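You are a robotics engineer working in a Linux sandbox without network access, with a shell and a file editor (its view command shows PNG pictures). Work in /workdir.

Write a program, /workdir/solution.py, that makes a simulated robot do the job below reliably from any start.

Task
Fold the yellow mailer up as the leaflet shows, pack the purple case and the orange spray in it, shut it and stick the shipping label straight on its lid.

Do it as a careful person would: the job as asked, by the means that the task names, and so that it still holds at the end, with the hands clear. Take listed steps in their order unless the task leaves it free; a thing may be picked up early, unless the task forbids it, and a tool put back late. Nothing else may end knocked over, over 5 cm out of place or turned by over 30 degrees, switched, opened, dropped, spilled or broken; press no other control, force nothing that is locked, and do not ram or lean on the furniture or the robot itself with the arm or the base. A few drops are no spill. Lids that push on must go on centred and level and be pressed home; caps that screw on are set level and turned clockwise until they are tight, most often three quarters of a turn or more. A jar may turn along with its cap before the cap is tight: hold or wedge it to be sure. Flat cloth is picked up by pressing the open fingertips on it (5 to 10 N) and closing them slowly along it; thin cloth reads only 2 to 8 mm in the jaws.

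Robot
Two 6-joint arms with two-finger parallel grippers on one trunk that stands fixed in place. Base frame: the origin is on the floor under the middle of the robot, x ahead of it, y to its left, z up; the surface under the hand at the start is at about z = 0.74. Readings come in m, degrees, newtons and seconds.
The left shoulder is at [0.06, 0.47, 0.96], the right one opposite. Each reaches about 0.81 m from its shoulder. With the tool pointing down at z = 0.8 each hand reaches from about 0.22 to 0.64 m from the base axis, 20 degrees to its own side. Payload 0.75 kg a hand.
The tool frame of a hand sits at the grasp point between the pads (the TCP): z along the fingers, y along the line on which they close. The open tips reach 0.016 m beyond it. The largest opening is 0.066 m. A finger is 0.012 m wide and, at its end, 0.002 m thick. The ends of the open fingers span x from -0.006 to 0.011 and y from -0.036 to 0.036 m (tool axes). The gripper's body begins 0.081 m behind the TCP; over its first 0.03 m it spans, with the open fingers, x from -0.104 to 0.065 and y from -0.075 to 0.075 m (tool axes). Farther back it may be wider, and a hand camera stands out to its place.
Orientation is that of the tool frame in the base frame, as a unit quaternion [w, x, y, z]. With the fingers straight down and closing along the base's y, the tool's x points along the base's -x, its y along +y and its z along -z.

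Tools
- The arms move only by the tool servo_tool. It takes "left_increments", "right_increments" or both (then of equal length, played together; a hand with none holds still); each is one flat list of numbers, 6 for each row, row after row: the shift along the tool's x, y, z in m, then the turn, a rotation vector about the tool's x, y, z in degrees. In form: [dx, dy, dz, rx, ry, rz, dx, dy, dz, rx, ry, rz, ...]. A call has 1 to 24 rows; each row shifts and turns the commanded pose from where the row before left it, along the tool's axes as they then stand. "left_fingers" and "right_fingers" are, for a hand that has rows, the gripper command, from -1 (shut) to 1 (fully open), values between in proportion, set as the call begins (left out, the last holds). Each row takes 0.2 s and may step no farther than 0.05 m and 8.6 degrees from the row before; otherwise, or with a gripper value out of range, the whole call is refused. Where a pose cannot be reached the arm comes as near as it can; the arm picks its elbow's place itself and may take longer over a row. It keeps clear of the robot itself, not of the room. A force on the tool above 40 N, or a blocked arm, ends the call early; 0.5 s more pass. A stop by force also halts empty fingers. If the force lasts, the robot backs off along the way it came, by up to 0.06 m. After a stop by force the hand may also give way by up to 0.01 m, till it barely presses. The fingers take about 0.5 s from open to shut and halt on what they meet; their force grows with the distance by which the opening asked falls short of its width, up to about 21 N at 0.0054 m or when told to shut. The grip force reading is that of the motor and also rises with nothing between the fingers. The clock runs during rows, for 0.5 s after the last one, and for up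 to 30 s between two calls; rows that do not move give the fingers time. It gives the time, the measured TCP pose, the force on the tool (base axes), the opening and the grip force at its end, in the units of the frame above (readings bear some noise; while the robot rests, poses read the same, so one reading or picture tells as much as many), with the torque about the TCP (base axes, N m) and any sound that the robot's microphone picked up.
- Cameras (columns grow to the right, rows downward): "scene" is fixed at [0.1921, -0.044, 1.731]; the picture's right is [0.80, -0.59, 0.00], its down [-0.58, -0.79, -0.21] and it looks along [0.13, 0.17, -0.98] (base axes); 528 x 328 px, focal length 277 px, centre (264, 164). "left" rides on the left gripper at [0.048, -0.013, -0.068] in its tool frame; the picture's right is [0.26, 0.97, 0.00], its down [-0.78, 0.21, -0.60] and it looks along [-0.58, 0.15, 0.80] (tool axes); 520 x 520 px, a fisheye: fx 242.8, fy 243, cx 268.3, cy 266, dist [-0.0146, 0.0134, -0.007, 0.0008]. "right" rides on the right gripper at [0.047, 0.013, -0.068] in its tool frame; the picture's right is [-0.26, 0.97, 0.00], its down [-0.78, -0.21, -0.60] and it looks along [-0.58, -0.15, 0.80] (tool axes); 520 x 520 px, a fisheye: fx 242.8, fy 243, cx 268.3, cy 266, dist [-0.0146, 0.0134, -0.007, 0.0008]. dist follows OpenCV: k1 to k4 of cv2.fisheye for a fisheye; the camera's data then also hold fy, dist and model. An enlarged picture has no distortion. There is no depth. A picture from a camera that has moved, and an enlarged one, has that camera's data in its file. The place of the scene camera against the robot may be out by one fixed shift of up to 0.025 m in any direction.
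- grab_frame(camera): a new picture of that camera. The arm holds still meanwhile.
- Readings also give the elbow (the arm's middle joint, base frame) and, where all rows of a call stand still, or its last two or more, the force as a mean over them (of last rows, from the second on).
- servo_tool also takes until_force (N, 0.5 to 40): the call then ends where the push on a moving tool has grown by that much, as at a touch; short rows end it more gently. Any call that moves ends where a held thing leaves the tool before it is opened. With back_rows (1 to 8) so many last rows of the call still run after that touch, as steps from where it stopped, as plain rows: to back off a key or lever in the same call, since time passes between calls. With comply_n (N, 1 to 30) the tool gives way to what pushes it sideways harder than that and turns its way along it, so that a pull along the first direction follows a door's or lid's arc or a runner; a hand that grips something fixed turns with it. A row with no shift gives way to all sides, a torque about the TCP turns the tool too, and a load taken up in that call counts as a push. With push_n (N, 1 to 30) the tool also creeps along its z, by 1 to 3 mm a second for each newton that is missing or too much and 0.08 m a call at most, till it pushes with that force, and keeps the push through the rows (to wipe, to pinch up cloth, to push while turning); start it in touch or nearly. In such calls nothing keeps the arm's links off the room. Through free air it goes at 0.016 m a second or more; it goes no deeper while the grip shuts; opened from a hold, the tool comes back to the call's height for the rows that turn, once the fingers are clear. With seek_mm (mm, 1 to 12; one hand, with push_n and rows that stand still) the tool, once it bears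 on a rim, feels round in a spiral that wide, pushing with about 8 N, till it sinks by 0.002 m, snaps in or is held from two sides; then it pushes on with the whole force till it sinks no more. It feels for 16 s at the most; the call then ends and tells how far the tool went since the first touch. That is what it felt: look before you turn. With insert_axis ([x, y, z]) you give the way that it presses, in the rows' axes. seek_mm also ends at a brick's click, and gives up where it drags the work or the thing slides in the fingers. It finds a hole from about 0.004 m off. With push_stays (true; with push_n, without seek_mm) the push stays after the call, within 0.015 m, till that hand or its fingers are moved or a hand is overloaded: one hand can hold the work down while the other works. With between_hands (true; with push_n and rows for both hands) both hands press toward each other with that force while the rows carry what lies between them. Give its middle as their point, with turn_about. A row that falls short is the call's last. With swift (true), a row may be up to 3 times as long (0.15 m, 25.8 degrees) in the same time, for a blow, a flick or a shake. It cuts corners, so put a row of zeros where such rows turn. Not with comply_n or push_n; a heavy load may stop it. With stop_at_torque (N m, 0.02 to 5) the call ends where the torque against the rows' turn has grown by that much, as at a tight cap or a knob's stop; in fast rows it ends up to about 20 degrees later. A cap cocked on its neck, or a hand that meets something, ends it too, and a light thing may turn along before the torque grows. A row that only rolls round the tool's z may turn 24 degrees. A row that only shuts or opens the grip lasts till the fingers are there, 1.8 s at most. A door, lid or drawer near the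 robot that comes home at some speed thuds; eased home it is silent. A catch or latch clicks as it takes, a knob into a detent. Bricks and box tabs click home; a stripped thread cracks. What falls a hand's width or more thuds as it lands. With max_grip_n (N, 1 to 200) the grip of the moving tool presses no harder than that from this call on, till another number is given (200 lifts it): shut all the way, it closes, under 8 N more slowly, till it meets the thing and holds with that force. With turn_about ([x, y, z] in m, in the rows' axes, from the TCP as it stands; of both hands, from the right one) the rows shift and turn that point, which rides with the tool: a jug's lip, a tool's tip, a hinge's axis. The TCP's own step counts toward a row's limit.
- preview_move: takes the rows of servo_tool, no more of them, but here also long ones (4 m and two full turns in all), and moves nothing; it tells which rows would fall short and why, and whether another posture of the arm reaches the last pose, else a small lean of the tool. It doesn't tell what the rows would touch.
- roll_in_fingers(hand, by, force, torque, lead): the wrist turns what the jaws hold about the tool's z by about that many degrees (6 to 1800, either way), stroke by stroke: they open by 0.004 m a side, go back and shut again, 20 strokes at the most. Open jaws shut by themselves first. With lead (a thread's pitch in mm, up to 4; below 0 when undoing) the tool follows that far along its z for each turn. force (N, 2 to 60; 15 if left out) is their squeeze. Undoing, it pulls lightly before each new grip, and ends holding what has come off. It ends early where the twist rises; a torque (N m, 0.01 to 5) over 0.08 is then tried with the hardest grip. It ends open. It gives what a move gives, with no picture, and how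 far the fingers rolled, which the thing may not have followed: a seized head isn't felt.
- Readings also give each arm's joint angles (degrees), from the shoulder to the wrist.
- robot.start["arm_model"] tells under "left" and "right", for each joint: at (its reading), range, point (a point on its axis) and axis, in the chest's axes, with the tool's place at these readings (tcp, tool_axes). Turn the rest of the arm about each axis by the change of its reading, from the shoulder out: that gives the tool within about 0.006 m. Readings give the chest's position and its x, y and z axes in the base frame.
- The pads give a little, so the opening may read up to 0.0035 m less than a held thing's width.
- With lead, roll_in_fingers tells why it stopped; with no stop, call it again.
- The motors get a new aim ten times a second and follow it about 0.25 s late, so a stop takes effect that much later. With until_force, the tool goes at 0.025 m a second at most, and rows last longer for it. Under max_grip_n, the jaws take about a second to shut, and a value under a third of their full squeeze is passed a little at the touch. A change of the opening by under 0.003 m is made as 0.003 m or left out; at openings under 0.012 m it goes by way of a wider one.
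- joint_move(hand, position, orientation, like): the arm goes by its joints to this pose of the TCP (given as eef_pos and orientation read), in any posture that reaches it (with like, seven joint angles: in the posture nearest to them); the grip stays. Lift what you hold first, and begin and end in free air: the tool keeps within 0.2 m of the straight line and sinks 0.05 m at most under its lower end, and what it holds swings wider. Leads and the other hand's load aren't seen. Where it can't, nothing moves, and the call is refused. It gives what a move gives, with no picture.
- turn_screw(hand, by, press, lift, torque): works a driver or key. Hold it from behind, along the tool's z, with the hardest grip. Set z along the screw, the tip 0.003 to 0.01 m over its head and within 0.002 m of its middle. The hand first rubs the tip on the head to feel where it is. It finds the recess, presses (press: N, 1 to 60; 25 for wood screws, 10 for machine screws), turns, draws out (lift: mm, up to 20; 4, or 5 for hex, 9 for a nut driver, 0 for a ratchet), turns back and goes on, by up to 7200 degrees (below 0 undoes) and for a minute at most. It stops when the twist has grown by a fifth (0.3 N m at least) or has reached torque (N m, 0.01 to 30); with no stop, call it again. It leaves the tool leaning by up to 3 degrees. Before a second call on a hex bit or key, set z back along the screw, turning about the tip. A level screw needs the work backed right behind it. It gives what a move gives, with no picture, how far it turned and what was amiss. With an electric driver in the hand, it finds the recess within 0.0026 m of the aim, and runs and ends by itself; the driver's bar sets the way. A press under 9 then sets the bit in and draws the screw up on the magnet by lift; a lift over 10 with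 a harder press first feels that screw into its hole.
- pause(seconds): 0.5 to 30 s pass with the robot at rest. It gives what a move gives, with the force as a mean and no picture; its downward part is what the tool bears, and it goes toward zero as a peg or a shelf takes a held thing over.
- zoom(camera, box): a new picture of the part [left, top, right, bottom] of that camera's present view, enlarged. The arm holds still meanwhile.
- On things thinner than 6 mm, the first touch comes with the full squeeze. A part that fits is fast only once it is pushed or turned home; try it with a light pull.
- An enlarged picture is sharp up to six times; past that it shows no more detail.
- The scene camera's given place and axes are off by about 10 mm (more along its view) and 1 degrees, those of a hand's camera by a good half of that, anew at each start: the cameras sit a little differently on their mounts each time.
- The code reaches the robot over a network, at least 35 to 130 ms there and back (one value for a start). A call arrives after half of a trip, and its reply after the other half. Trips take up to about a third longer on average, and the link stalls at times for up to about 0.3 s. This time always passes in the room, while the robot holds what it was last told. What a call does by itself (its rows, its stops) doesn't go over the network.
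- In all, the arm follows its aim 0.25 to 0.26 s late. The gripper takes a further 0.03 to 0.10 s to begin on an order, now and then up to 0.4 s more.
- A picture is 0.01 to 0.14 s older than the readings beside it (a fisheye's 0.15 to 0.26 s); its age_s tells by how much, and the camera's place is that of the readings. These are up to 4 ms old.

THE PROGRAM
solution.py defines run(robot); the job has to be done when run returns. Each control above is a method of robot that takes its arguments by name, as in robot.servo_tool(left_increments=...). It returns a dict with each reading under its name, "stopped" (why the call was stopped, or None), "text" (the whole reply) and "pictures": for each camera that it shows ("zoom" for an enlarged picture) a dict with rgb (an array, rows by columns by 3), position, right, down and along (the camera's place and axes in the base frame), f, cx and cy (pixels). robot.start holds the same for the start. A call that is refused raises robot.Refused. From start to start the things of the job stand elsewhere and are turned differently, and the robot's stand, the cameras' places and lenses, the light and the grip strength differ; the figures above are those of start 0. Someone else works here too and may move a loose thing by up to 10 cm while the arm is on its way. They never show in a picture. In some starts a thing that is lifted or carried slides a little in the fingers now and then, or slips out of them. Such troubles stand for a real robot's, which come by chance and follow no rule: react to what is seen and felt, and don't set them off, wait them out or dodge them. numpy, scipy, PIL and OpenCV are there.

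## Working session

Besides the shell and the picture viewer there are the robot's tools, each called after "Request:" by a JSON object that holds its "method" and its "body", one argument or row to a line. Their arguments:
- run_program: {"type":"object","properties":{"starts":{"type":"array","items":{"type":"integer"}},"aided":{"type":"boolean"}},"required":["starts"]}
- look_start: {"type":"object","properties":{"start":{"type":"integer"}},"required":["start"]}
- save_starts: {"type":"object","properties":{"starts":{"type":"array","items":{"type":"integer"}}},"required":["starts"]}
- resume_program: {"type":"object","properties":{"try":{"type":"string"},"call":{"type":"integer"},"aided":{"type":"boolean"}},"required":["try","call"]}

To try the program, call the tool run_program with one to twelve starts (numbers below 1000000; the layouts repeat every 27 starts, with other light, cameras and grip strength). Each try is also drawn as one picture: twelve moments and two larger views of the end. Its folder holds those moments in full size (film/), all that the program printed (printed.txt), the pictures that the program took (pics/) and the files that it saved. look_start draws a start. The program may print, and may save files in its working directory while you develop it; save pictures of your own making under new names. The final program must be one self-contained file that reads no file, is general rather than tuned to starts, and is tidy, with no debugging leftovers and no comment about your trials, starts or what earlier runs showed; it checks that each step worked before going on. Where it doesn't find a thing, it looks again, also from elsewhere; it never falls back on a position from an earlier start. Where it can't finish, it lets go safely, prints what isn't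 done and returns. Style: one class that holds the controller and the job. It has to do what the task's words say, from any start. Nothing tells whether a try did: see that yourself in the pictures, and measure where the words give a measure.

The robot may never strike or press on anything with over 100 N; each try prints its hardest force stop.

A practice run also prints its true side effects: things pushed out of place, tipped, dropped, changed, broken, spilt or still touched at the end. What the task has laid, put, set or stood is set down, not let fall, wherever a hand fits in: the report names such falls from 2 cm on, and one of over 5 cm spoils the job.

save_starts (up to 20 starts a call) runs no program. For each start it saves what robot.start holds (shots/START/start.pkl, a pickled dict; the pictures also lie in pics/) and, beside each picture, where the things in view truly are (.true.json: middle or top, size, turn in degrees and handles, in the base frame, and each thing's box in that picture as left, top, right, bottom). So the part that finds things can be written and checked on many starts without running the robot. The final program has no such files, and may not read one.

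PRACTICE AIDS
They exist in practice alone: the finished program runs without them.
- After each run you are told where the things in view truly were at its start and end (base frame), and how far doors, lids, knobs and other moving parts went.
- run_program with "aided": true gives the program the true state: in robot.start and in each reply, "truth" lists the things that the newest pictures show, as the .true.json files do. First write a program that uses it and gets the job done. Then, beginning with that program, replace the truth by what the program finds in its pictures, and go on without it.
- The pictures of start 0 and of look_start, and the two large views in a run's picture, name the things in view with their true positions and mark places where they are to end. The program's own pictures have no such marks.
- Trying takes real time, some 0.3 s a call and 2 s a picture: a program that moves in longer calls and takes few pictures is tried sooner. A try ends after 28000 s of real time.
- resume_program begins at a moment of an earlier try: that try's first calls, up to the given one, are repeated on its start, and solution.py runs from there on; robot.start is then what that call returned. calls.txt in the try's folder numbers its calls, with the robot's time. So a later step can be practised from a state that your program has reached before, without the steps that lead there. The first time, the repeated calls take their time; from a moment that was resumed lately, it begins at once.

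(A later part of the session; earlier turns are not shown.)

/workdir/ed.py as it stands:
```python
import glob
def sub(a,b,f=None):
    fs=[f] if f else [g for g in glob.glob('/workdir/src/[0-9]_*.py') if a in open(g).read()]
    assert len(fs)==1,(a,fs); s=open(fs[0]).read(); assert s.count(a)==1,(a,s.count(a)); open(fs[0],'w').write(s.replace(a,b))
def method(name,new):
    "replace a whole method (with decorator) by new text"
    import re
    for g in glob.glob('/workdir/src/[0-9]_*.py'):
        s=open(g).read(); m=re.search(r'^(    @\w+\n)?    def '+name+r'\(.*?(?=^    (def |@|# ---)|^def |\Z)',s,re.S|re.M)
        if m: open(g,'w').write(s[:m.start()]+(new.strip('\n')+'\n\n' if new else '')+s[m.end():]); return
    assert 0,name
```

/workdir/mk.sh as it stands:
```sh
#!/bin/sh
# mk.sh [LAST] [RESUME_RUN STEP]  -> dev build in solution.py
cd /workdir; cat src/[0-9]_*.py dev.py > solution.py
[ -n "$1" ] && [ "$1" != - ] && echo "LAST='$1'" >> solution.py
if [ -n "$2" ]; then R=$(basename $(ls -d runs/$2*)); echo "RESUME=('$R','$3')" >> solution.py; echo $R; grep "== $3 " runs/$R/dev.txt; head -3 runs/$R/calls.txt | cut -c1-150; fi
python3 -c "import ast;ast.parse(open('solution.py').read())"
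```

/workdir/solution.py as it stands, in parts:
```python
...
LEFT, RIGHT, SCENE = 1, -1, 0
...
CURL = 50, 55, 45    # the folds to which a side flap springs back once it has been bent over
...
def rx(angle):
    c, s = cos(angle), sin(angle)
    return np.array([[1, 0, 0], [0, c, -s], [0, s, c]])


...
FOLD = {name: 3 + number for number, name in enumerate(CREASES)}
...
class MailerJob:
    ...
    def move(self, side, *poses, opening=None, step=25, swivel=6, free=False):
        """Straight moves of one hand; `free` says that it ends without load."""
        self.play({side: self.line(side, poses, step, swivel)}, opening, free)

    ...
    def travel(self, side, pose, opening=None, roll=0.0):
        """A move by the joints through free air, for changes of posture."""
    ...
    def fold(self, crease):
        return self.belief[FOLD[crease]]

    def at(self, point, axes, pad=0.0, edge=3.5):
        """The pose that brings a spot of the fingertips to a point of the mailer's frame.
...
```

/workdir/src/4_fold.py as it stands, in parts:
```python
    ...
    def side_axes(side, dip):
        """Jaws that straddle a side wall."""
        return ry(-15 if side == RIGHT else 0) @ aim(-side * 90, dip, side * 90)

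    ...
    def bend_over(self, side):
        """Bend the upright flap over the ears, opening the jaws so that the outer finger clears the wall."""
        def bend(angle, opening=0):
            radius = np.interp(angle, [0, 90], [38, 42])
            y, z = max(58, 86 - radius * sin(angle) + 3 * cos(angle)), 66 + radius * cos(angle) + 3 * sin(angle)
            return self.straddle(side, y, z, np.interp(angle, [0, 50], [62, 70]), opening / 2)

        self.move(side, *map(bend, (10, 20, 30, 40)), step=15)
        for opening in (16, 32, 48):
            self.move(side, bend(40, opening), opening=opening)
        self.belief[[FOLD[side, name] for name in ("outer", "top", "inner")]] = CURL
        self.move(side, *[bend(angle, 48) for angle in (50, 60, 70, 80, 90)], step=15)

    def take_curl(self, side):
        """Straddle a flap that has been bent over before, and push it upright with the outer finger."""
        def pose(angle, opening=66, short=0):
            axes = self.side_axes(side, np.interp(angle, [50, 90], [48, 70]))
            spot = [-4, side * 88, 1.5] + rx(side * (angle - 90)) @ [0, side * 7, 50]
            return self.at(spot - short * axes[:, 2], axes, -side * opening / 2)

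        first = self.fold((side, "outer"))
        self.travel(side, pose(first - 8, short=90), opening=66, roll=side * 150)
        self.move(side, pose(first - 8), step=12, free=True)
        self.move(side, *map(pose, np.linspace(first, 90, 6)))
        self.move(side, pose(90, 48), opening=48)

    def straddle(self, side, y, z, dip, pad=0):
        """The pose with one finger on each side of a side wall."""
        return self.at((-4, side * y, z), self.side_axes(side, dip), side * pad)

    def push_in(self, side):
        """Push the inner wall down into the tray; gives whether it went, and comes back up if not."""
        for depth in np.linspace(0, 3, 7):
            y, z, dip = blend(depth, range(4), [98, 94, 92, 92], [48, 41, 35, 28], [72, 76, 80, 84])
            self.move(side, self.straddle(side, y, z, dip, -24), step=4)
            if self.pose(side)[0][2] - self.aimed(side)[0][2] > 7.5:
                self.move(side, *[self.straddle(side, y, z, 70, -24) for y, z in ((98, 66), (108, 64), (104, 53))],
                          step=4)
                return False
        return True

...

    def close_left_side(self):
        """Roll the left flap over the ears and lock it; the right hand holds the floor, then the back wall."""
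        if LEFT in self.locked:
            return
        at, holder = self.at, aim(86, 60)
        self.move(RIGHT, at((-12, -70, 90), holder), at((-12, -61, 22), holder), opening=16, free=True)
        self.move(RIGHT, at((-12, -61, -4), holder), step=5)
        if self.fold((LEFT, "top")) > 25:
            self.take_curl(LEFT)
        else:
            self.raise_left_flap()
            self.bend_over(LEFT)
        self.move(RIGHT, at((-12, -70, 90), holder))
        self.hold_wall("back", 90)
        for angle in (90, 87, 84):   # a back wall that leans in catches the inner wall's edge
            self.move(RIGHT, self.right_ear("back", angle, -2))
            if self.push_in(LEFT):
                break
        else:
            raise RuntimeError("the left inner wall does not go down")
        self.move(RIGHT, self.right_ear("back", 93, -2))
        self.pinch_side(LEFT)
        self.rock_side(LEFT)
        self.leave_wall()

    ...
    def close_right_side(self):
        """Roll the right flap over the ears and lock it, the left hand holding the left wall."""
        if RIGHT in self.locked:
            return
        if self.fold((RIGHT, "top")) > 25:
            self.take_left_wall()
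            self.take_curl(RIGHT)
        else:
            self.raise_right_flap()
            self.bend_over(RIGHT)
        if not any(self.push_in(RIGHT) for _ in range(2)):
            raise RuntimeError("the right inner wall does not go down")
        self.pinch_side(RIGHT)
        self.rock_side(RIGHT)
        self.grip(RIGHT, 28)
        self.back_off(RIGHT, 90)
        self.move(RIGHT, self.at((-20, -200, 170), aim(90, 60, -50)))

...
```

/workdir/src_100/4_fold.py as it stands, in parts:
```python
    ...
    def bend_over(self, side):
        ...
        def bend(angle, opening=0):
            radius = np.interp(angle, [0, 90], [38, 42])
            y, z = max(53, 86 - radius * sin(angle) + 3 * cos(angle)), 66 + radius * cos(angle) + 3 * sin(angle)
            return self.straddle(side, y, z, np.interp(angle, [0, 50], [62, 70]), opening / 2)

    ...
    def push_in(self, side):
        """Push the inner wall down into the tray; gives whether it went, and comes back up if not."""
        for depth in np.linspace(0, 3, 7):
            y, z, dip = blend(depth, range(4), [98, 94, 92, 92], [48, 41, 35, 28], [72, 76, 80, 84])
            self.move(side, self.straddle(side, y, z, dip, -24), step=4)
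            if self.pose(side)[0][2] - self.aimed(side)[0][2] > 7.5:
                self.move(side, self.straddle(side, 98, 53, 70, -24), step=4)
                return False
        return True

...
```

```bash
cd /workdir && sed -E 's/ close_left_side//; s/ +/ /g; s/\[ /[/g; s/\.[0-9]?( |\])/\1/g' runs/104_start5402/dev.txt | cut -c1-330 | head -110
```

```text
237 LOOK 0.90 12.4s [391 75 -2] err [-0 0 0] F=90 B=76 lid=-26 tuck=1 Lfe=85/86 Lbe=86/83 Lw=-4/-0 Lo=49/49 Lt=20/37 Li=22/1 Rfe=-10/-11 Rbe=2/1 Rw=-3/0 Ro=1 Rt=2/1 Ri=-3/-0
== from call 237
238 r[-13 -57 23] e[-1 1 -1]f F[-7 -10 4] op15 M[0 -0 -0] Rbe=1 B=75
239 r[-11 -55 5] e[1 3 8] F[-10 -14 13] op15 M[2 2 -0]
240 l[-6 245 76] e[2 0 1]f F[3 0 4] op0 M[2 3 -0] Lt=37
241 l[-7 175 81] e[1 0 0]f F[-8 2 5] op0 M[3 3 -0] Lo=49
242 l[-6 85 107] e[1 1 -1] F[-8 6 1] op0 M[3 3 -0] Li=2 Lt=42 F=88 Lo=75 Lfe=88 Lbe=85
243 l[-8 64 98] e[0 2 0] F[-9 7 1] op0 M[3 3 -0] Li=4 Lt=52 Lo=83 Lbe=87
244 l[-8 71 96] e[0 1 1] F[10 -7 -3] op16 M[3 3 -0] Lt=54
245 l[-8 77 94] e[0 -1 2] F[10 -8 -2] op32 M[3 4 -0]
246 l[-8 85 91] e[-1 0 1] F[9 -8 -2] op48 M[3 4 -0] Lo=81
247 l[-9 74 75] e[-2 -7 14] F[-6 2 22] op47 M[3 4 -0] Lt=71 Lo=84 Lbe=91
248 r[-11 -68 91] e[1 -1 -1] F[-3 -1 -7] op15 M[3 4 -0]
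249 r[79 -112 79] e[0 -2 -2] F[-15 -9 3] op60 M[3 4 -0] Rw=-2 Lbe=93
250 r[69 -111 38] e[0 0 0]f F[4 1 3] op60 M[4 3 -0]
251 r[69 -112 36] e[1 -1 -2] F[2 -1 4] op1 M[3 3 -0] Rbe=3 Lbe=90
252 r[62 -112 37] e[3 -1 0] F[13 7 -8] op1 M[3 3 -0]
253 r[62 -112 37] e[3 -1 0] F[14 7 -8] op1 M[3 3 -0]
254 l[-8 67 74] e[-1 -8 19] F[-17 9 21] op47 M[3 3 -0] Li=2 Lt=68 Lo=90 Lfe=90
255 l[-8 78 74] e[-1 -3 13] F[-12 8 21] op47 M[3 4 -1] Lt=75 Lo=82
256 r[62 -112 38] e[1 -1 1] F[-10 -7 4] op1 M[3 4 -1]
257 l[-7 68 74] e[0 -7 18] F[-17 12 23] op47 M[3 4 -1] Lt=68 Lo=90
258 l[-7 77 74] e[0 -4 13] F[-10 8 18] op47 M[3 4 -1] Li=5 Lt=72 Lo=83
259 r[64 -112 38] e[1 -1 1] F[-11 -7 4] op1 M[3 4 -1]
260 l[-7 69 74] e[1 -7 18] F[-16 13 21] op47 M[3 4 -1] Lt=67 Lo=90
261 l[-6 78 74] e[1 -4 13] F[-10 8 19] op47 M[4 4 -1] Lt=72 Lo=82
TROUBLE 261 the left inner wall does not go down
END 261 t598 [388 81 -4] Rbe=2 B=74 Lo=82 Lfe=89 Li=5 Lt=72 Lbe=88
262 l[-6 77 74] e[0 -1 0] F[-10 8 18] op47 M[4 4 -1]
263 l[-8 79 93] e[0 1 0] F[-7 7 1] op48 M[4 3 -1] Li=4 Lt=54
264 l[-8 78 93] e[0 0 1] F[-9 7 0] op31 M[4 3 -1] Lt=58 Lo=79 Lbe=88
265 l[-8 71 95] e[0 1 -1] F[-9 8 0] op31 M[4 3 -1] Lo=82
266 l[-7 70 95] e[0 0 0] F[-8 7 0] op15 M[4 3 -1] Li=6 Lt=61 Lfe=88 Lo=77
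267 l[-8 63 98] e[-1 0 0] F[-9 8 0] op15 M[4 3 -1] Lt=57 Lo=82
268 l[-8 63 98] e[-1 0 0] F[-3 4 2] op0 M[4 3 -1] Lt=60 Lo=78
269 l[-7 242 76] e[0 -3 1] F[-8 0 2] op0 M[4 4 -1] Li=2 Lt=42 B=84
270 l[-8 244 76] e[0 -1 1] F[-8 -2 3] op24 M[4 4 -1]
271 l[-7 290 164] e[0 -1 0]f F[0 -2 -8] op24 NOTE FEEDER[1 0 0] M[4 4 -1]
272 r[66 -112 37] e[1 0 -1] F[-2 -3 4] op1 M[4 4 -1]
273 r[70 -111 42] e[2 0 4] F[-9 -4 0] op1 M[9 8 -4] tilt2 Rbe=-2 B=74
274 r[70 -111 42] e[2 0 5] F[-8 -4 0] op59 M[8 8 -4]
275 r[78 -111 82] e[-1 0 0] F[-1 0 -7] op59 M[9 8 -3] tilt1 Rw=0
276 r[79 -111 83] e[-1 -1 1] F[-3 -1 -7] op65 M[9 8 -3]
277 r[88 -156 171] e[1 0 0]f F[0 1 -7] op65 M[9 8 -3]
278 l[0 196 191] e[-1 -1 0]f F[3 0 -5] op24 M[9 8 -3] Lo=50 Lfe=85
279 r[1 -198 193] e[1 -1 2]f F[10 8 -2] op65 M[9 8 -3] Lbe=83
282 LOOK 0.91 10.9s [399 84 -6] err [-0 -0 -0] F=90 B=75 lid=-26 tuck=1 Lfe=84/85 Lbe=86/83 Lw=-4/-0 Lo=49/50 Lt=27/42 Li=20/1 Rfe=-10/-11 Rbe=-0/-1 Rw=-2/0 Ro=2 Rt=4/0 Ri=-7/-0
== from call 282
283 r[-12 -59 23] e[-1 -1 -1]f F[-8 -12 4] op15 M[0 0 0]
284 r[-11 -54 5] e[1 4 8] F[-8 -13 12] op15 M[1 2 -0]
285 l[-7 166 118] e[1 0 0]f F[0 -1 4] op66 M[1 3 -0]
286 l[-2 116 53] e[7 10 1]f F[-9 17 11] op66 M[3 1 -0] Li=-4 Lt=127 Lo=23 Lfe=84 Lbe=89
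287 l[-9 64 64] e[-1 0 1] F[-11 9 3] op66 M[5 -1 -2] Li=5 Lfe=133 Lo=39 Lt=123 Lbe=126 F=78
288 l[-8 70 60] e[-1 -2 0] F[8 -6 0] op48 M[5 -1 -2] Lfe=126 Lo=38 Lbe=120 F=74
289 r[-12 -66 92] e[0 0 0] F[-2 -2 -7] op15 M[5 -2 -2] Lfe=121 Lo=36 Lbe=116 B=68
290 r[80 -113 81] e[-1 -2 -1] F[-13 -8 3] op59 M[7 -4 -1] Lfe=115 Rw=-2 Lo=33 Lbe=109
291 r[69 -110 38] e[0 1 1]f F[4 3 3] op59 M[7 -4 -0] Lfe=112 Lbe=105
292 r[68 -110 38] e[0 1 0] F[4 0 5] op1 M[2 -6 -3] Lfe=108 Lo=30 Lbe=108 B=74
293 r[59 -110 39] e[0 0 2] F[12 8 -6] op1 M[2 -7 -3] Lfe=102 Lo=28 Lbe=123
294 r[59 -111 39] e[0 0 2] F[4 4 -6] op1 M[2 -7 -3] Lfe=100 Lbe=116
295 l[-8 73 56] e[-1 -2 0] F[-9 9 4] op48 M[2 -8 -3] Lfe=96 Lbe=100 Lo=22 Lt=125 F=76
296 l[-8 72 51] e[-1 -1 0] F[-8 10 3] op48 M[2 -8 -3] Lfe=98 Lbe=102 Lo=21 Lt=129
297 l[-8 71 47] e[0 1 0] F[-8 11 4] op48 M[2 -9 -3] Lo=19 Lt=133
298 l[-8 70 43] e[0 1 0] F[-9 11 4] op48 M[3 -10 -2] Lbe=106 Lo=17 Lt=136 F=78
299 l[-8 70 39] e[0 2 0] F[-7 13 5] op48 M[3 -10 -2] Lfe=100 Lo=15 Lt=139
300 l[-7 70 35] e[0 1 0] F[-9 12 5] op48 M[3 -10 -2] Li=7 Lo=13 Lt=142
301 l[-8 70 31] e[0 2 0] F[-9 12 6] op48 M[3 -10 -2] Rbe=-0 Lbe=103 Lo=11 Lt=146
302 r[61 -112 39] e[3 -2 2] F[13 6 -6] op1 M[3 -11 -1]
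303 l[-9 70 24] e[-2 -3 1] F[-7 8 4] op48 M[3 -10 -1] Lfe=97 Lbe=100 Lo=5 Lt=151
304 l[-9 72 23] e[-1 -1 0] F[-8 10 3] op33 M[3 -11 -1] Lfe=100 Lbe=104 Lt=153
305 l[-9 71 23] e[-1 -2 0] F[-8 9 4] op36 M[3 -11 -1]
306 l[-9 75 18] e[-2 -4 0] F[-9 8 3] op36 M[2 -10 -2] Lfe=97 Lbe=101 Lo=0 Lt=156
307 l[-9 76 18] e[-2 -3 0] F[-5 6 4] op21 M[2 -10 -2] Lfe=99 Lt=157 F=79
308 l[-9 76 18] e[-2 -3 0] F[-6 7 3] op24 M[2 -10 -2]
309 l[-9 76 17] e[-2 -5 3] F[-8 8 7] op24 M[2 -10 -2]
310 l[-8 75 20] e[-2 -7 6] F[-6 4 14] op15 M[3 -10 -2] Lfe=97 Li=10 Lo=-2 Lt=155
311 l[-7 75 25] e[0 -7 15] F[0 -5 15] op15 M[4 -10 -2] tilt1 Lfe=93 Lo=-7 F=76
312 l[-8 76 19] e[-1 -6 3] F[-7 9 6] op2 M[2 -10 -2] Lfe=90 Li=50 Lbe=88 Lo=0 Lt=112 F=78
313 l[-9 75 19] e[-3 -13 9] F[7 -16 3] op3 M[0 -8 -2] tilt1 Lfe=91 Li=55 Lt=108
314 l[-7 79 17] e[-1 -9 7] F[-8 7 11] op2 M[1 -6 -2] tilt1 F=82
315 l[-8 76 17] e[-1 -12 9] F[8 -15 2] op3 M[0 -6 -3] tilt1 Li=60 Lt=105
316 l[-6 79 15] e[0 -9 7] F[-7 7 9] op2 M[1 -6 -2] tilt1 Lbe=90 F=85
317 l[-7 76 15] e[-1 -12 9] F[7 -15 3] op3 M[0 -6 -2] tilt2 Li=63
318 l[-6 78 13] e[0 -10 7] F[-7 6 8] op2 M[0 -6 -2] tilt2 Li=66 Lt=103 F=88
319 l[-9 77 14] e[-2 -8 2] F[9 -13 -4] op1 M[-0 -6 -1] tilt1
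320 l[-8 75 16] e[-2 -10 4] F[6 -11 -3] op15 M[-1 -2 -3] tilt1 Li=62 Lt=106
321 l[-10 76 25] e[-3 -6 1] F[0 -1 -5] op15 M[-1 -3 -2] tilt2 Lfe=89 Lbe=86 Li=50 Lt=109
322 l[-9 77 25] e[-2 -5 1] F[4 -4 0] op1 M[-0 -8 -1] tilt2 Li=38 Lbe=83 Lo=3 Lt=103
323 l[-9 76 25] e[-3 -13 9] F[8 -15 4] op3 M[-0 -7 -1] tilt2 Lfe=91 Li=59 Lo=1 Lt=83
324 l[-7 81 22] e[0 -7 5] F[-8 8 8] op2 M[-0 -7 -1] tilt2 Lfe=87 Li=43 Lt=98 F=90
325 l[-8 75 22] e[-1 -13 10] F[8 -13 5] op3 M[-0 -7 -1] tilt2 Lfe=92 Li=63 Lt=81
326 l[-6 82 20] e[1 -6 7] F[-8 9 11] op3 M[-0 -7 -2] tilt2 Lfe=86 Li=45 Lt=96
327 l[-6 75 22] e[0 -13 11] F[10 -16 5] op3 M[-0 -7 -2] tilt2 Lfe=92 Li=69 Lt=75
328 l[-6 83 20] e[1 -6 7] F[-8 11 10] op3 M[-0 -6 -2] tilt2 Lfe=86 Li=46 Lt=95
329 l[-6 76 22] e[0 -12 11] F[10 -14 4] op3 M[-0 -6 -2] tilt2 Lfe=92 Li=70 Lt=74
330 l[-5 83 20] e[2 -5 7] F[-9 10 11] op3 M[-0 -6 -2] tilt2 Lfe=86 Li=47 Lt=94
331 l[-6 80 21] e[1 -5 2] F[11 -10 0] op1 M[-0 -6 -2] tilt2 Lfe=88
332 l[-6 78 24] e[1 -7 5] F[4 -6 -2] op15 M[-1 -5 -2] tilt2 Lfe=86 Li=49 Lt=89
333 l[-8 79 26] e[-1 -3 2] F[-1 2 -5] op15 M[-1 -6 -1] tilt2 Lfe=84 Li=44
334 l[-8 79 27] e[-1 -3 3] F[2 -1 0] op1 M[-0 -7 -1] tilt2 Lfe=89 Li=38 Lo=5
335 l[-7 78 26] e[-1 -10 8] F[8 -12 2] op3 M[-1 -8 -1] tilt2 Li=40 Lo=2
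336 l[-6 82 24] e[1 -6 7] F[-8 9 11] op3 M[-1 -7 -1] tilt2 Lfe=86 Lbe=85 Li=38 Lo=6 F=92
337 l[-6 79 24] e[1 -10 9] F[6 -10 3] op3 M[-1 -7 -1] tilt3 Lfe=88 Lbe=83 Lo=2 Lt=87
338 l[-5 82 23] e[2 -7 8] F[-7 8 11] op3 M[-0 -7 -1] tilt3 Lbe=86 Lo=7
339 l[-5 79 23] e[1 -9 9] F[10 -13 1] op3 M[-0 -7 -1] tilt3 Lo=2
340 l[-5 82 23] e[2 -6 8] F[-8 9 11] op2 M[-0 -7 -2] tilt3 Lo=7
341 l[-5 80 23] e[2 -8 9] F[9 -11 2] op3 M[-0 -7 -2] tilt3 Li=41 Lo=2 Lt=83
342 l[-4 82 22] e[3 -6 8] F[-8 8 12] op3 M[-0 -7 -2] tilt3 Li=38 Lo=6
343 l[-6 81 22] e[1 -4 1] F[10 -10 0] op1 M[-1 -7 -1] tilt3
344 l[-8 82 21] e[-1 -3 0] F[9 -10 -4] op16 M[-1 -7 -1] tilt3 Li=36 Lo=4
```

```bash
cd /workdir && python3 - <<'E'
from ed import *
sub("max(58, 86 - radius","max(53, 86 - radius")
sub("""                self.move(side, *[self.straddle(side, y, z, 70, -24) for y, z in ((98, 66), (108, 64), (104, 53))],
                          step=4)
                return False""","""                self.move(side, self.straddle(side, 98, 53, 70, -24), step=4)
                return False""")
sub("""        for opening in (16, 32, 48):
            self.move(side, bend(40, opening), opening=opening)""","""        for opening in (16, 32, 48, 64):
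            self.move(side, bend(40, opening), opening=opening)""")
sub("""        self.move(side, *[bend(angle, 48) for angle in (50, 60, 70, 80, 90)], step=15)
""","""        self.move(side, *[bend(angle, 64) for angle in (50, 60, 70, 80, 90)], step=15)
        self.move(side, bend(90, 48), opening=48)

    def curled(self, side):
        return self.fold((side, "top")) + self.fold((side, "inner")) > 28
""")
method("take_curl",'''    def take_curl(self, side):
        """Come from the side onto a flap that has been bent over before, and push it upright with open jaws."""
        def pose(angle, opening=66, away=(0, 0, 0)):
            spot = [-4, side * 88, 1.5] + rx(side * (angle - 90)) @ [0, side * 7, 50] + away
            return self.at(spot, self.side_axes(side, np.interp(angle, [65, 90], [46, 70])), -side * opening / 2)

        first = min(self.fold((side, "outer")), 70)
        self.travel(side, pose(first - 8, away=(0, side * 90, 90)), opening=66, roll=side * 150)
        self.move(side, pose(first - 8, away=(0, side * 60, 40)), free=True)
        self.move(side, *map(pose, np.linspace(first - 8, 90, 8)), step=12)
        self.move(side, pose(90, 48), opening=48)
''')
sub('if self.fold((LEFT, "top")) > 25:','if self.curled(LEFT):')
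sub('if self.fold((RIGHT, "top")) > 25:','if self.curled(RIGHT):')
E
sed -n '/def bend_over/,/def straddle/p' src/4_fold.py
sh mk.sh close_left_side 101 close_left_side; cat >> solution.py <<'E'
def RESYNC(s): s.belief[[FOLD[LEFT,n] for n in('outer','top','inner')]]=CURL; s.belief[FOLD['back']]=90
E
```

```text
    def bend_over(self, side):
        """Bend the upright flap over the ears, opening the jaws so that the outer finger clears the wall."""
        def bend(angle, opening=0):
            radius = np.interp(angle, [0, 90], [38, 42])
            y, z = max(53, 86 - radius * sin(angle) + 3 * cos(angle)), 66 + radius * cos(angle) + 3 * sin(angle)
            return self.straddle(side, y, z, np.interp(angle, [0, 50], [62, 70]), opening / 2)

        self.move(side, *map(bend, (10, 20, 30, 40)), step=15)
        for opening in (16, 32, 48, 64):
            self.move(side, bend(40, opening), opening=opening)
        self.belief[[FOLD[side, name] for name in ("outer", "top", "inner")]] = CURL
        self.move(side, *[bend(angle, 64) for angle in (50, 60, 70, 80, 90)], step=15)
        self.move(side, bend(90, 48), opening=48)

    def curled(self, side):
        return self.fold((side, "top")) + self.fold((side, "inner")) > 28

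    def take_curl(self, side):
        """Come from the side onto a flap that has been bent over before, and push it upright with open jaws."""
        def pose(angle, opening=66, away=(0, 0, 0)):
            spot = [-4, side * 88, 1.5] + rx(side * (angle - 90)) @ [0, side * 7, 50] + away
            return self.at(spot, self.side_axes(side, np.interp(angle, [65, 90], [46, 70])), -side * opening / 2)

        first = min(self.fold((side, "outer")), 70)
        self.travel(side, pose(first - 8, away=(0, side * 90, 90)), opening=66, roll=side * 150)
        self.move(side, pose(first - 8, away=(0, side * 60, 40)), free=True)
        self.move(side, *map(pose, np.linspace(first - 8, 90, 8)), step=12)
        self.move(side, pose(90, 48), opening=48)

    def straddle(self, side, y, z, dip, pad=0):
101_start5402
== close_left_side from call 232
1 0.8 s joint_move
2 2.4 s servo_tool
3 3.6 s pause
```

Request:
{"method": "resume_program", "body": {
  "try": "100_start5402",
  "call": 275,
  "aided": true
}}

```text
start 5402: the program ran to its end; ended at 611 s after 42 calls; force stops 0; side effects: order box left side is still touched; order box left inner is still touched; picture: runs/105_start5402/film.png
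truly, at the start (base frame, m): yellow mailer middle [0.3, 0.076, 0.749], turned -90.0 degrees; purple case middle [0.307, 0.372, 0.759], turned -17.0 degrees; yellow mailer inside top [0.304, 0.076, 0.751], turned -90.0 degrees; orange spray middle [0.541, 0.451, 0.765], turned -10.0 degrees; shipping label middle [0.41, -0.236, 0.823], turned -90.0 degrees; yellow mailer right back ear middle [0.389, -0.035, 0.749], turned to 0.0 degrees (shut 90.0, open 0.0); yellow mailer right outer wall middle [0.3, -0.044, 0.749], turned to 0.0 degrees (shut 90.0, open 0.0); yellow mailer right wall top middle [0.3, -0.079, 0.749], turned to -0.0 degrees (shut 90.0, open 0.0); yellow mailer right inner wall middle [0.3, -0.113, 0.749], turned to -0.0 degrees (shut 90.0, open 0.0); yellow mailer back wall middle [0.391, 0.076, 0.749], turned to -0.0 degrees (shut 90.0, open 0.0); packing board middle [0.392, 0.076, 0.744], turned -90.0 degrees; yellow mailer right lid wing middle [0.48, -0.024, 0.749], turned to 0.0 degrees (shut 90.0, open 0.0); yellow mailer right front ear middle [0.211, -0.035, 0.749], turned to -0.0 degrees (shut 90.0, open 0.0); yellow mailer lid middle [0.479, 0.076, 0.749], turned to 0.0 degrees (shut 90.0, open 0.0); yellow mailer front wall middle [0.21, 0.076, 0.749], turned to 0.0 degrees (shut 90.0, open 0.0); label feeder middle [0.453, -0.236, 0.785], turned -90.0 degrees
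truly, at the end (base frame, m): yellow mailer middle [0.386, 0.076, 0.751], turned -93.0 degrees; purple case middle [0.308, 0.372, 0.759], turned -17.0 degrees; yellow mailer inside top [0.39, 0.076, 0.752], turned -93.0 degrees; orange spray middle [0.542, 0.451, 0.765], turned -10.0 degrees; shipping label middle [0.411, -0.236, 0.823], turned -90.0 degrees; yellow mailer left inner wall middle [0.389, 0.158, 0.783], turned to 101.3 degrees (shut 90.0, open 0.0); yellow mailer left outer wall middle [0.39, 0.165, 0.782], turned to 89.7 degrees (shut 90.0, open 0.0); yellow mailer left front ear middle [0.356, 0.163, 0.781], turned to 89.5 degrees (shut 90.0, open 0.0); yellow mailer left wall top middle [0.39, 0.162, 0.814], turned to 79.1 degrees (shut 90.0, open 0.0); yellow mailer left back ear middle [0.422, 0.16, 0.78], turned to 89.5 degrees (shut 90.0, open 0.0); packing board middle [0.393, 0.076, 0.744], turned -90.0 degrees; yellow mailer front wall middle [0.326, 0.079, 0.782], turned to 88.1 degrees (shut 90.0, open 0.0); yellow mailer back wall middle [0.444, 0.074, 0.782], turned to 91.2 degrees (shut 90.0, open 0.0); yellow mailer right lid wing middle [0.465, -0.027, 0.866], turned to -0.1 degrees (shut 90.0, open 0.0); yellow mailer left lid wing middle [0.474, 0.173, 0.865], turned to -0.0 degrees (shut 90.0, open 0.0); yellow mailer right inner wall middle [0.378, -0.113, 0.753], turned to -0.0 degrees (shut 90.0, open 0.0)
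truly, parts that move: yellow mailer right back ear turns from 90 (shut) to 0 (open) degrees: 0 at the start, 0 to 3.4 on the way, 1.6 at the end; yellow mailer right outer wall turns from 90 (shut) to 0 (open) degrees: 0 at the start, 0 to 0.8 on the way, 0.4 at the end; yellow mailer right wall top turns from 90 (shut) to 0 (open) degrees: -0 at the start, -0 to 0.7 on the way, 0.6 at the end; yellow mailer right inner wall turns from 90 (shut) to 0 (open) degrees: -0 at the start, -0 to -0 on the way, -0 at the end; yellow mailer back wall turns from 90 (shut) to 0 (open) degrees: -0 at the start, -0 to 91.2 on the way, 91.2 at the end; yellow mailer right lid wing turns from 90 (shut) to 0 (open) degrees: 0 at the start, -0.1 to 0.2 on the way, -0.1 at the end; yellow mailer right front ear turns from 90 (shut) to 0 (open) degrees: -0 at the start, -10.8 to -0 on the way, -10.8 at the end; yellow mailer lid turns from 90 (shut) to 0 (open) degrees: 0 at the start, 0 to 0 on the way, 0 at the end
The mailer is folded, packed, shut and labelled.
```

```bash
cd /workdir && cat > dd.sh <<'E'
#!/bin/sh
sed -E 's/^([0-9]+ (LOOK )?)[a-z_]+ /\1/; s/ +/ /g; s/\[ /[/g; s/\.[0-9]?( |\])/\1/g' $(ls -d /workdir/runs/$1* | head -1)/dev.txt | cut -c1-330
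E
sh dd.sh 105 | head -70
```

```text
237 LOOK 0.90 13.2s [391 75 -2] err [-0 0 0] F=90 B=76 lid=-27 tuck=1 Lfe=85/86 Lbe=86/83 Lw=-3/-0 Lo=49/49 Lt=24/37 Li=18/1 Rfe=-10/-11 Rbe=2/1 Rw=-2/0 Ro=1 Rt=1/1 Ri=-2/-0
== close_left_side from call 237
238 r[-13 -57 23] e[-1 1 0]f F[-7 -10 4] op15 M[0 -0 -0] Rbe=1 B=75
239 r[-11 -55 5] e[1 3 8] F[-7 -9 8] op15 M[1 2 -0]
240 l[-7 197 142] e[1 0 0]f F[2 -1 5] op66 M[2 3 -0] Lt=37
241 l[-7 167 92] e[0 0 0]f F[2 1 6] op66 M[2 3 -0] Lo=48
242 l[-6 65 64] e[2 1 2] F[-8 9 3] op65 M[2 4 -0] Li=13 Lt=67 Lo=90 Lfe=90 Lbe=101 F=88
243 l[-5 71 64] e[3 -2 4] F[10 -9 -2] op48 M[3 3 -0] Li=17 Lbe=99
244 r[-10 -66 92] e[2 0 0] F[-2 -2 -6] op15 M[3 3 -0]
245 r[79 -113 79] e[-1 -2 -2] F[-14 -9 3] op60 M[3 3 -0]
246 r[69 -111 37] e[0 -1 -1]f F[4 2 4] op60 M[3 3 -0]
247 r[68 -112 36] e[0 -1 -2] F[1 0 4] op1 M[2 4 -1] Li=15
248 r[60 -112 36] e[0 -1 -1] F[12 8 -8] op1 M[2 4 -1] Lbe=90
249 r[59 -112 36] e[0 -1 -1] F[12 8 -8] op1 M[2 4 -1]
250 l[-7 75 58] e[1 0 3] F[-6 7 2] op48 M[1 4 -1] Lt=80 Lo=86
251 l[-7 73 54] e[1 0 3] F[-7 7 2] op47 M[1 4 -1] Lt=86 Lo=89
252 l[-7 70 49] e[1 0 2] F[-8 8 3] op47 M[1 4 -1] Lt=92 Lo=90
253 l[-7 70 46] e[1 1 3] F[-8 8 3] op47 M[1 4 -1] Lt=96 Li=13
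254 l[-7 70 42] e[1 2 3] F[-8 10 5] op48 M[1 4 -1] Lt=99 Li=15
255 l[-6 70 39] e[2 1 4] F[-9 10 5] op48 M[1 3 -1] Li=19
256 l[-5 69 35] e[2 1 4] F[-8 11 5] op48 M[1 3 -1] Li=24
257 r[59 -112 37] e[2 -1 -1] F[12 6 -7] op1 M[1 3 -1]
258 l[-7 71 27] e[1 -2 4] F[-8 8 3] op48 M[1 4 -0] Li=34
259 STOP stopped in row 1 (left hand): the held thing left the tool; the commanded pose is now the measured one
262 l[-6 75 25] e[2 2 2] F[-7 10 5] op32 M[3 1 -0] Li=49 Rbe=3
263 l[-7 73 25] e[0 0 2] F[-6 6 4] op36 M[2 1 -0] Li=46
264 l[-7 76 21] e[0 -3 3] F[-7 8 4] op36 M[2 2 -0] Li=52
265 l[-7 78 20] e[1 -1 2] F[-10 11 5] op24 M[2 1 -0] Li=63 Lt=98
266 l[-6 78 20] e[1 -1 2] F[-10 12 5] op23 M[2 1 -0] Li=65 Lt=96
267 l[-6 78 20] e[1 -4 6] F[-4 3 10] op23 M[3 1 -0]
268 l[-6 78 20] e[1 -4 6] F[-7 8 9] op23 M[3 1 -0] Li=67
269 l[-4 83 21] e[3 5 9] F[2 0 10] op10 M[4 -2 -0] tilt1 Li=111 Lt=69
270 HEARD heard: click, click
270 l[-4 84 20] e[4 0 8] F[-9 12 11] op9 M[4 -2 -0] tilt1 Li=101 Lt=80
271 l[-7 85 19] e[1 0 1] F[10 -9 -5] op8 M[2 -0 -0] tilt1
271 NOTE rocks 2
272 r[59 -112 41] e[1 -2 4] F[0 0 -3] op29 M[2 -0 -0] tilt1
273 r[54 -128 88] e[-2 -2 -3]f F[-2 0 -7] op29 M[2 -0 -0] B=91
274 r[0 -157 117] e[0 0 -1]f F[11 7 -5] op29 M[2 -0 -0]
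END close_left_side 274 t611 [386 76 -3] Rbe=2 B=91 Lo=90 Lfe=90 Li=101 Lt=79 Lbe=90
```

```bash
cd /workdir; sh mk.sh set_tray; echo "FAULTS={6042:'close_right_side:push_in:2',6030:'close_left_side:push_in:6',6031:'close_right_side:push_in:6',6032:'close_left_side:pinch_side:4'}" >> solution.py
```

```text
(no output)
```

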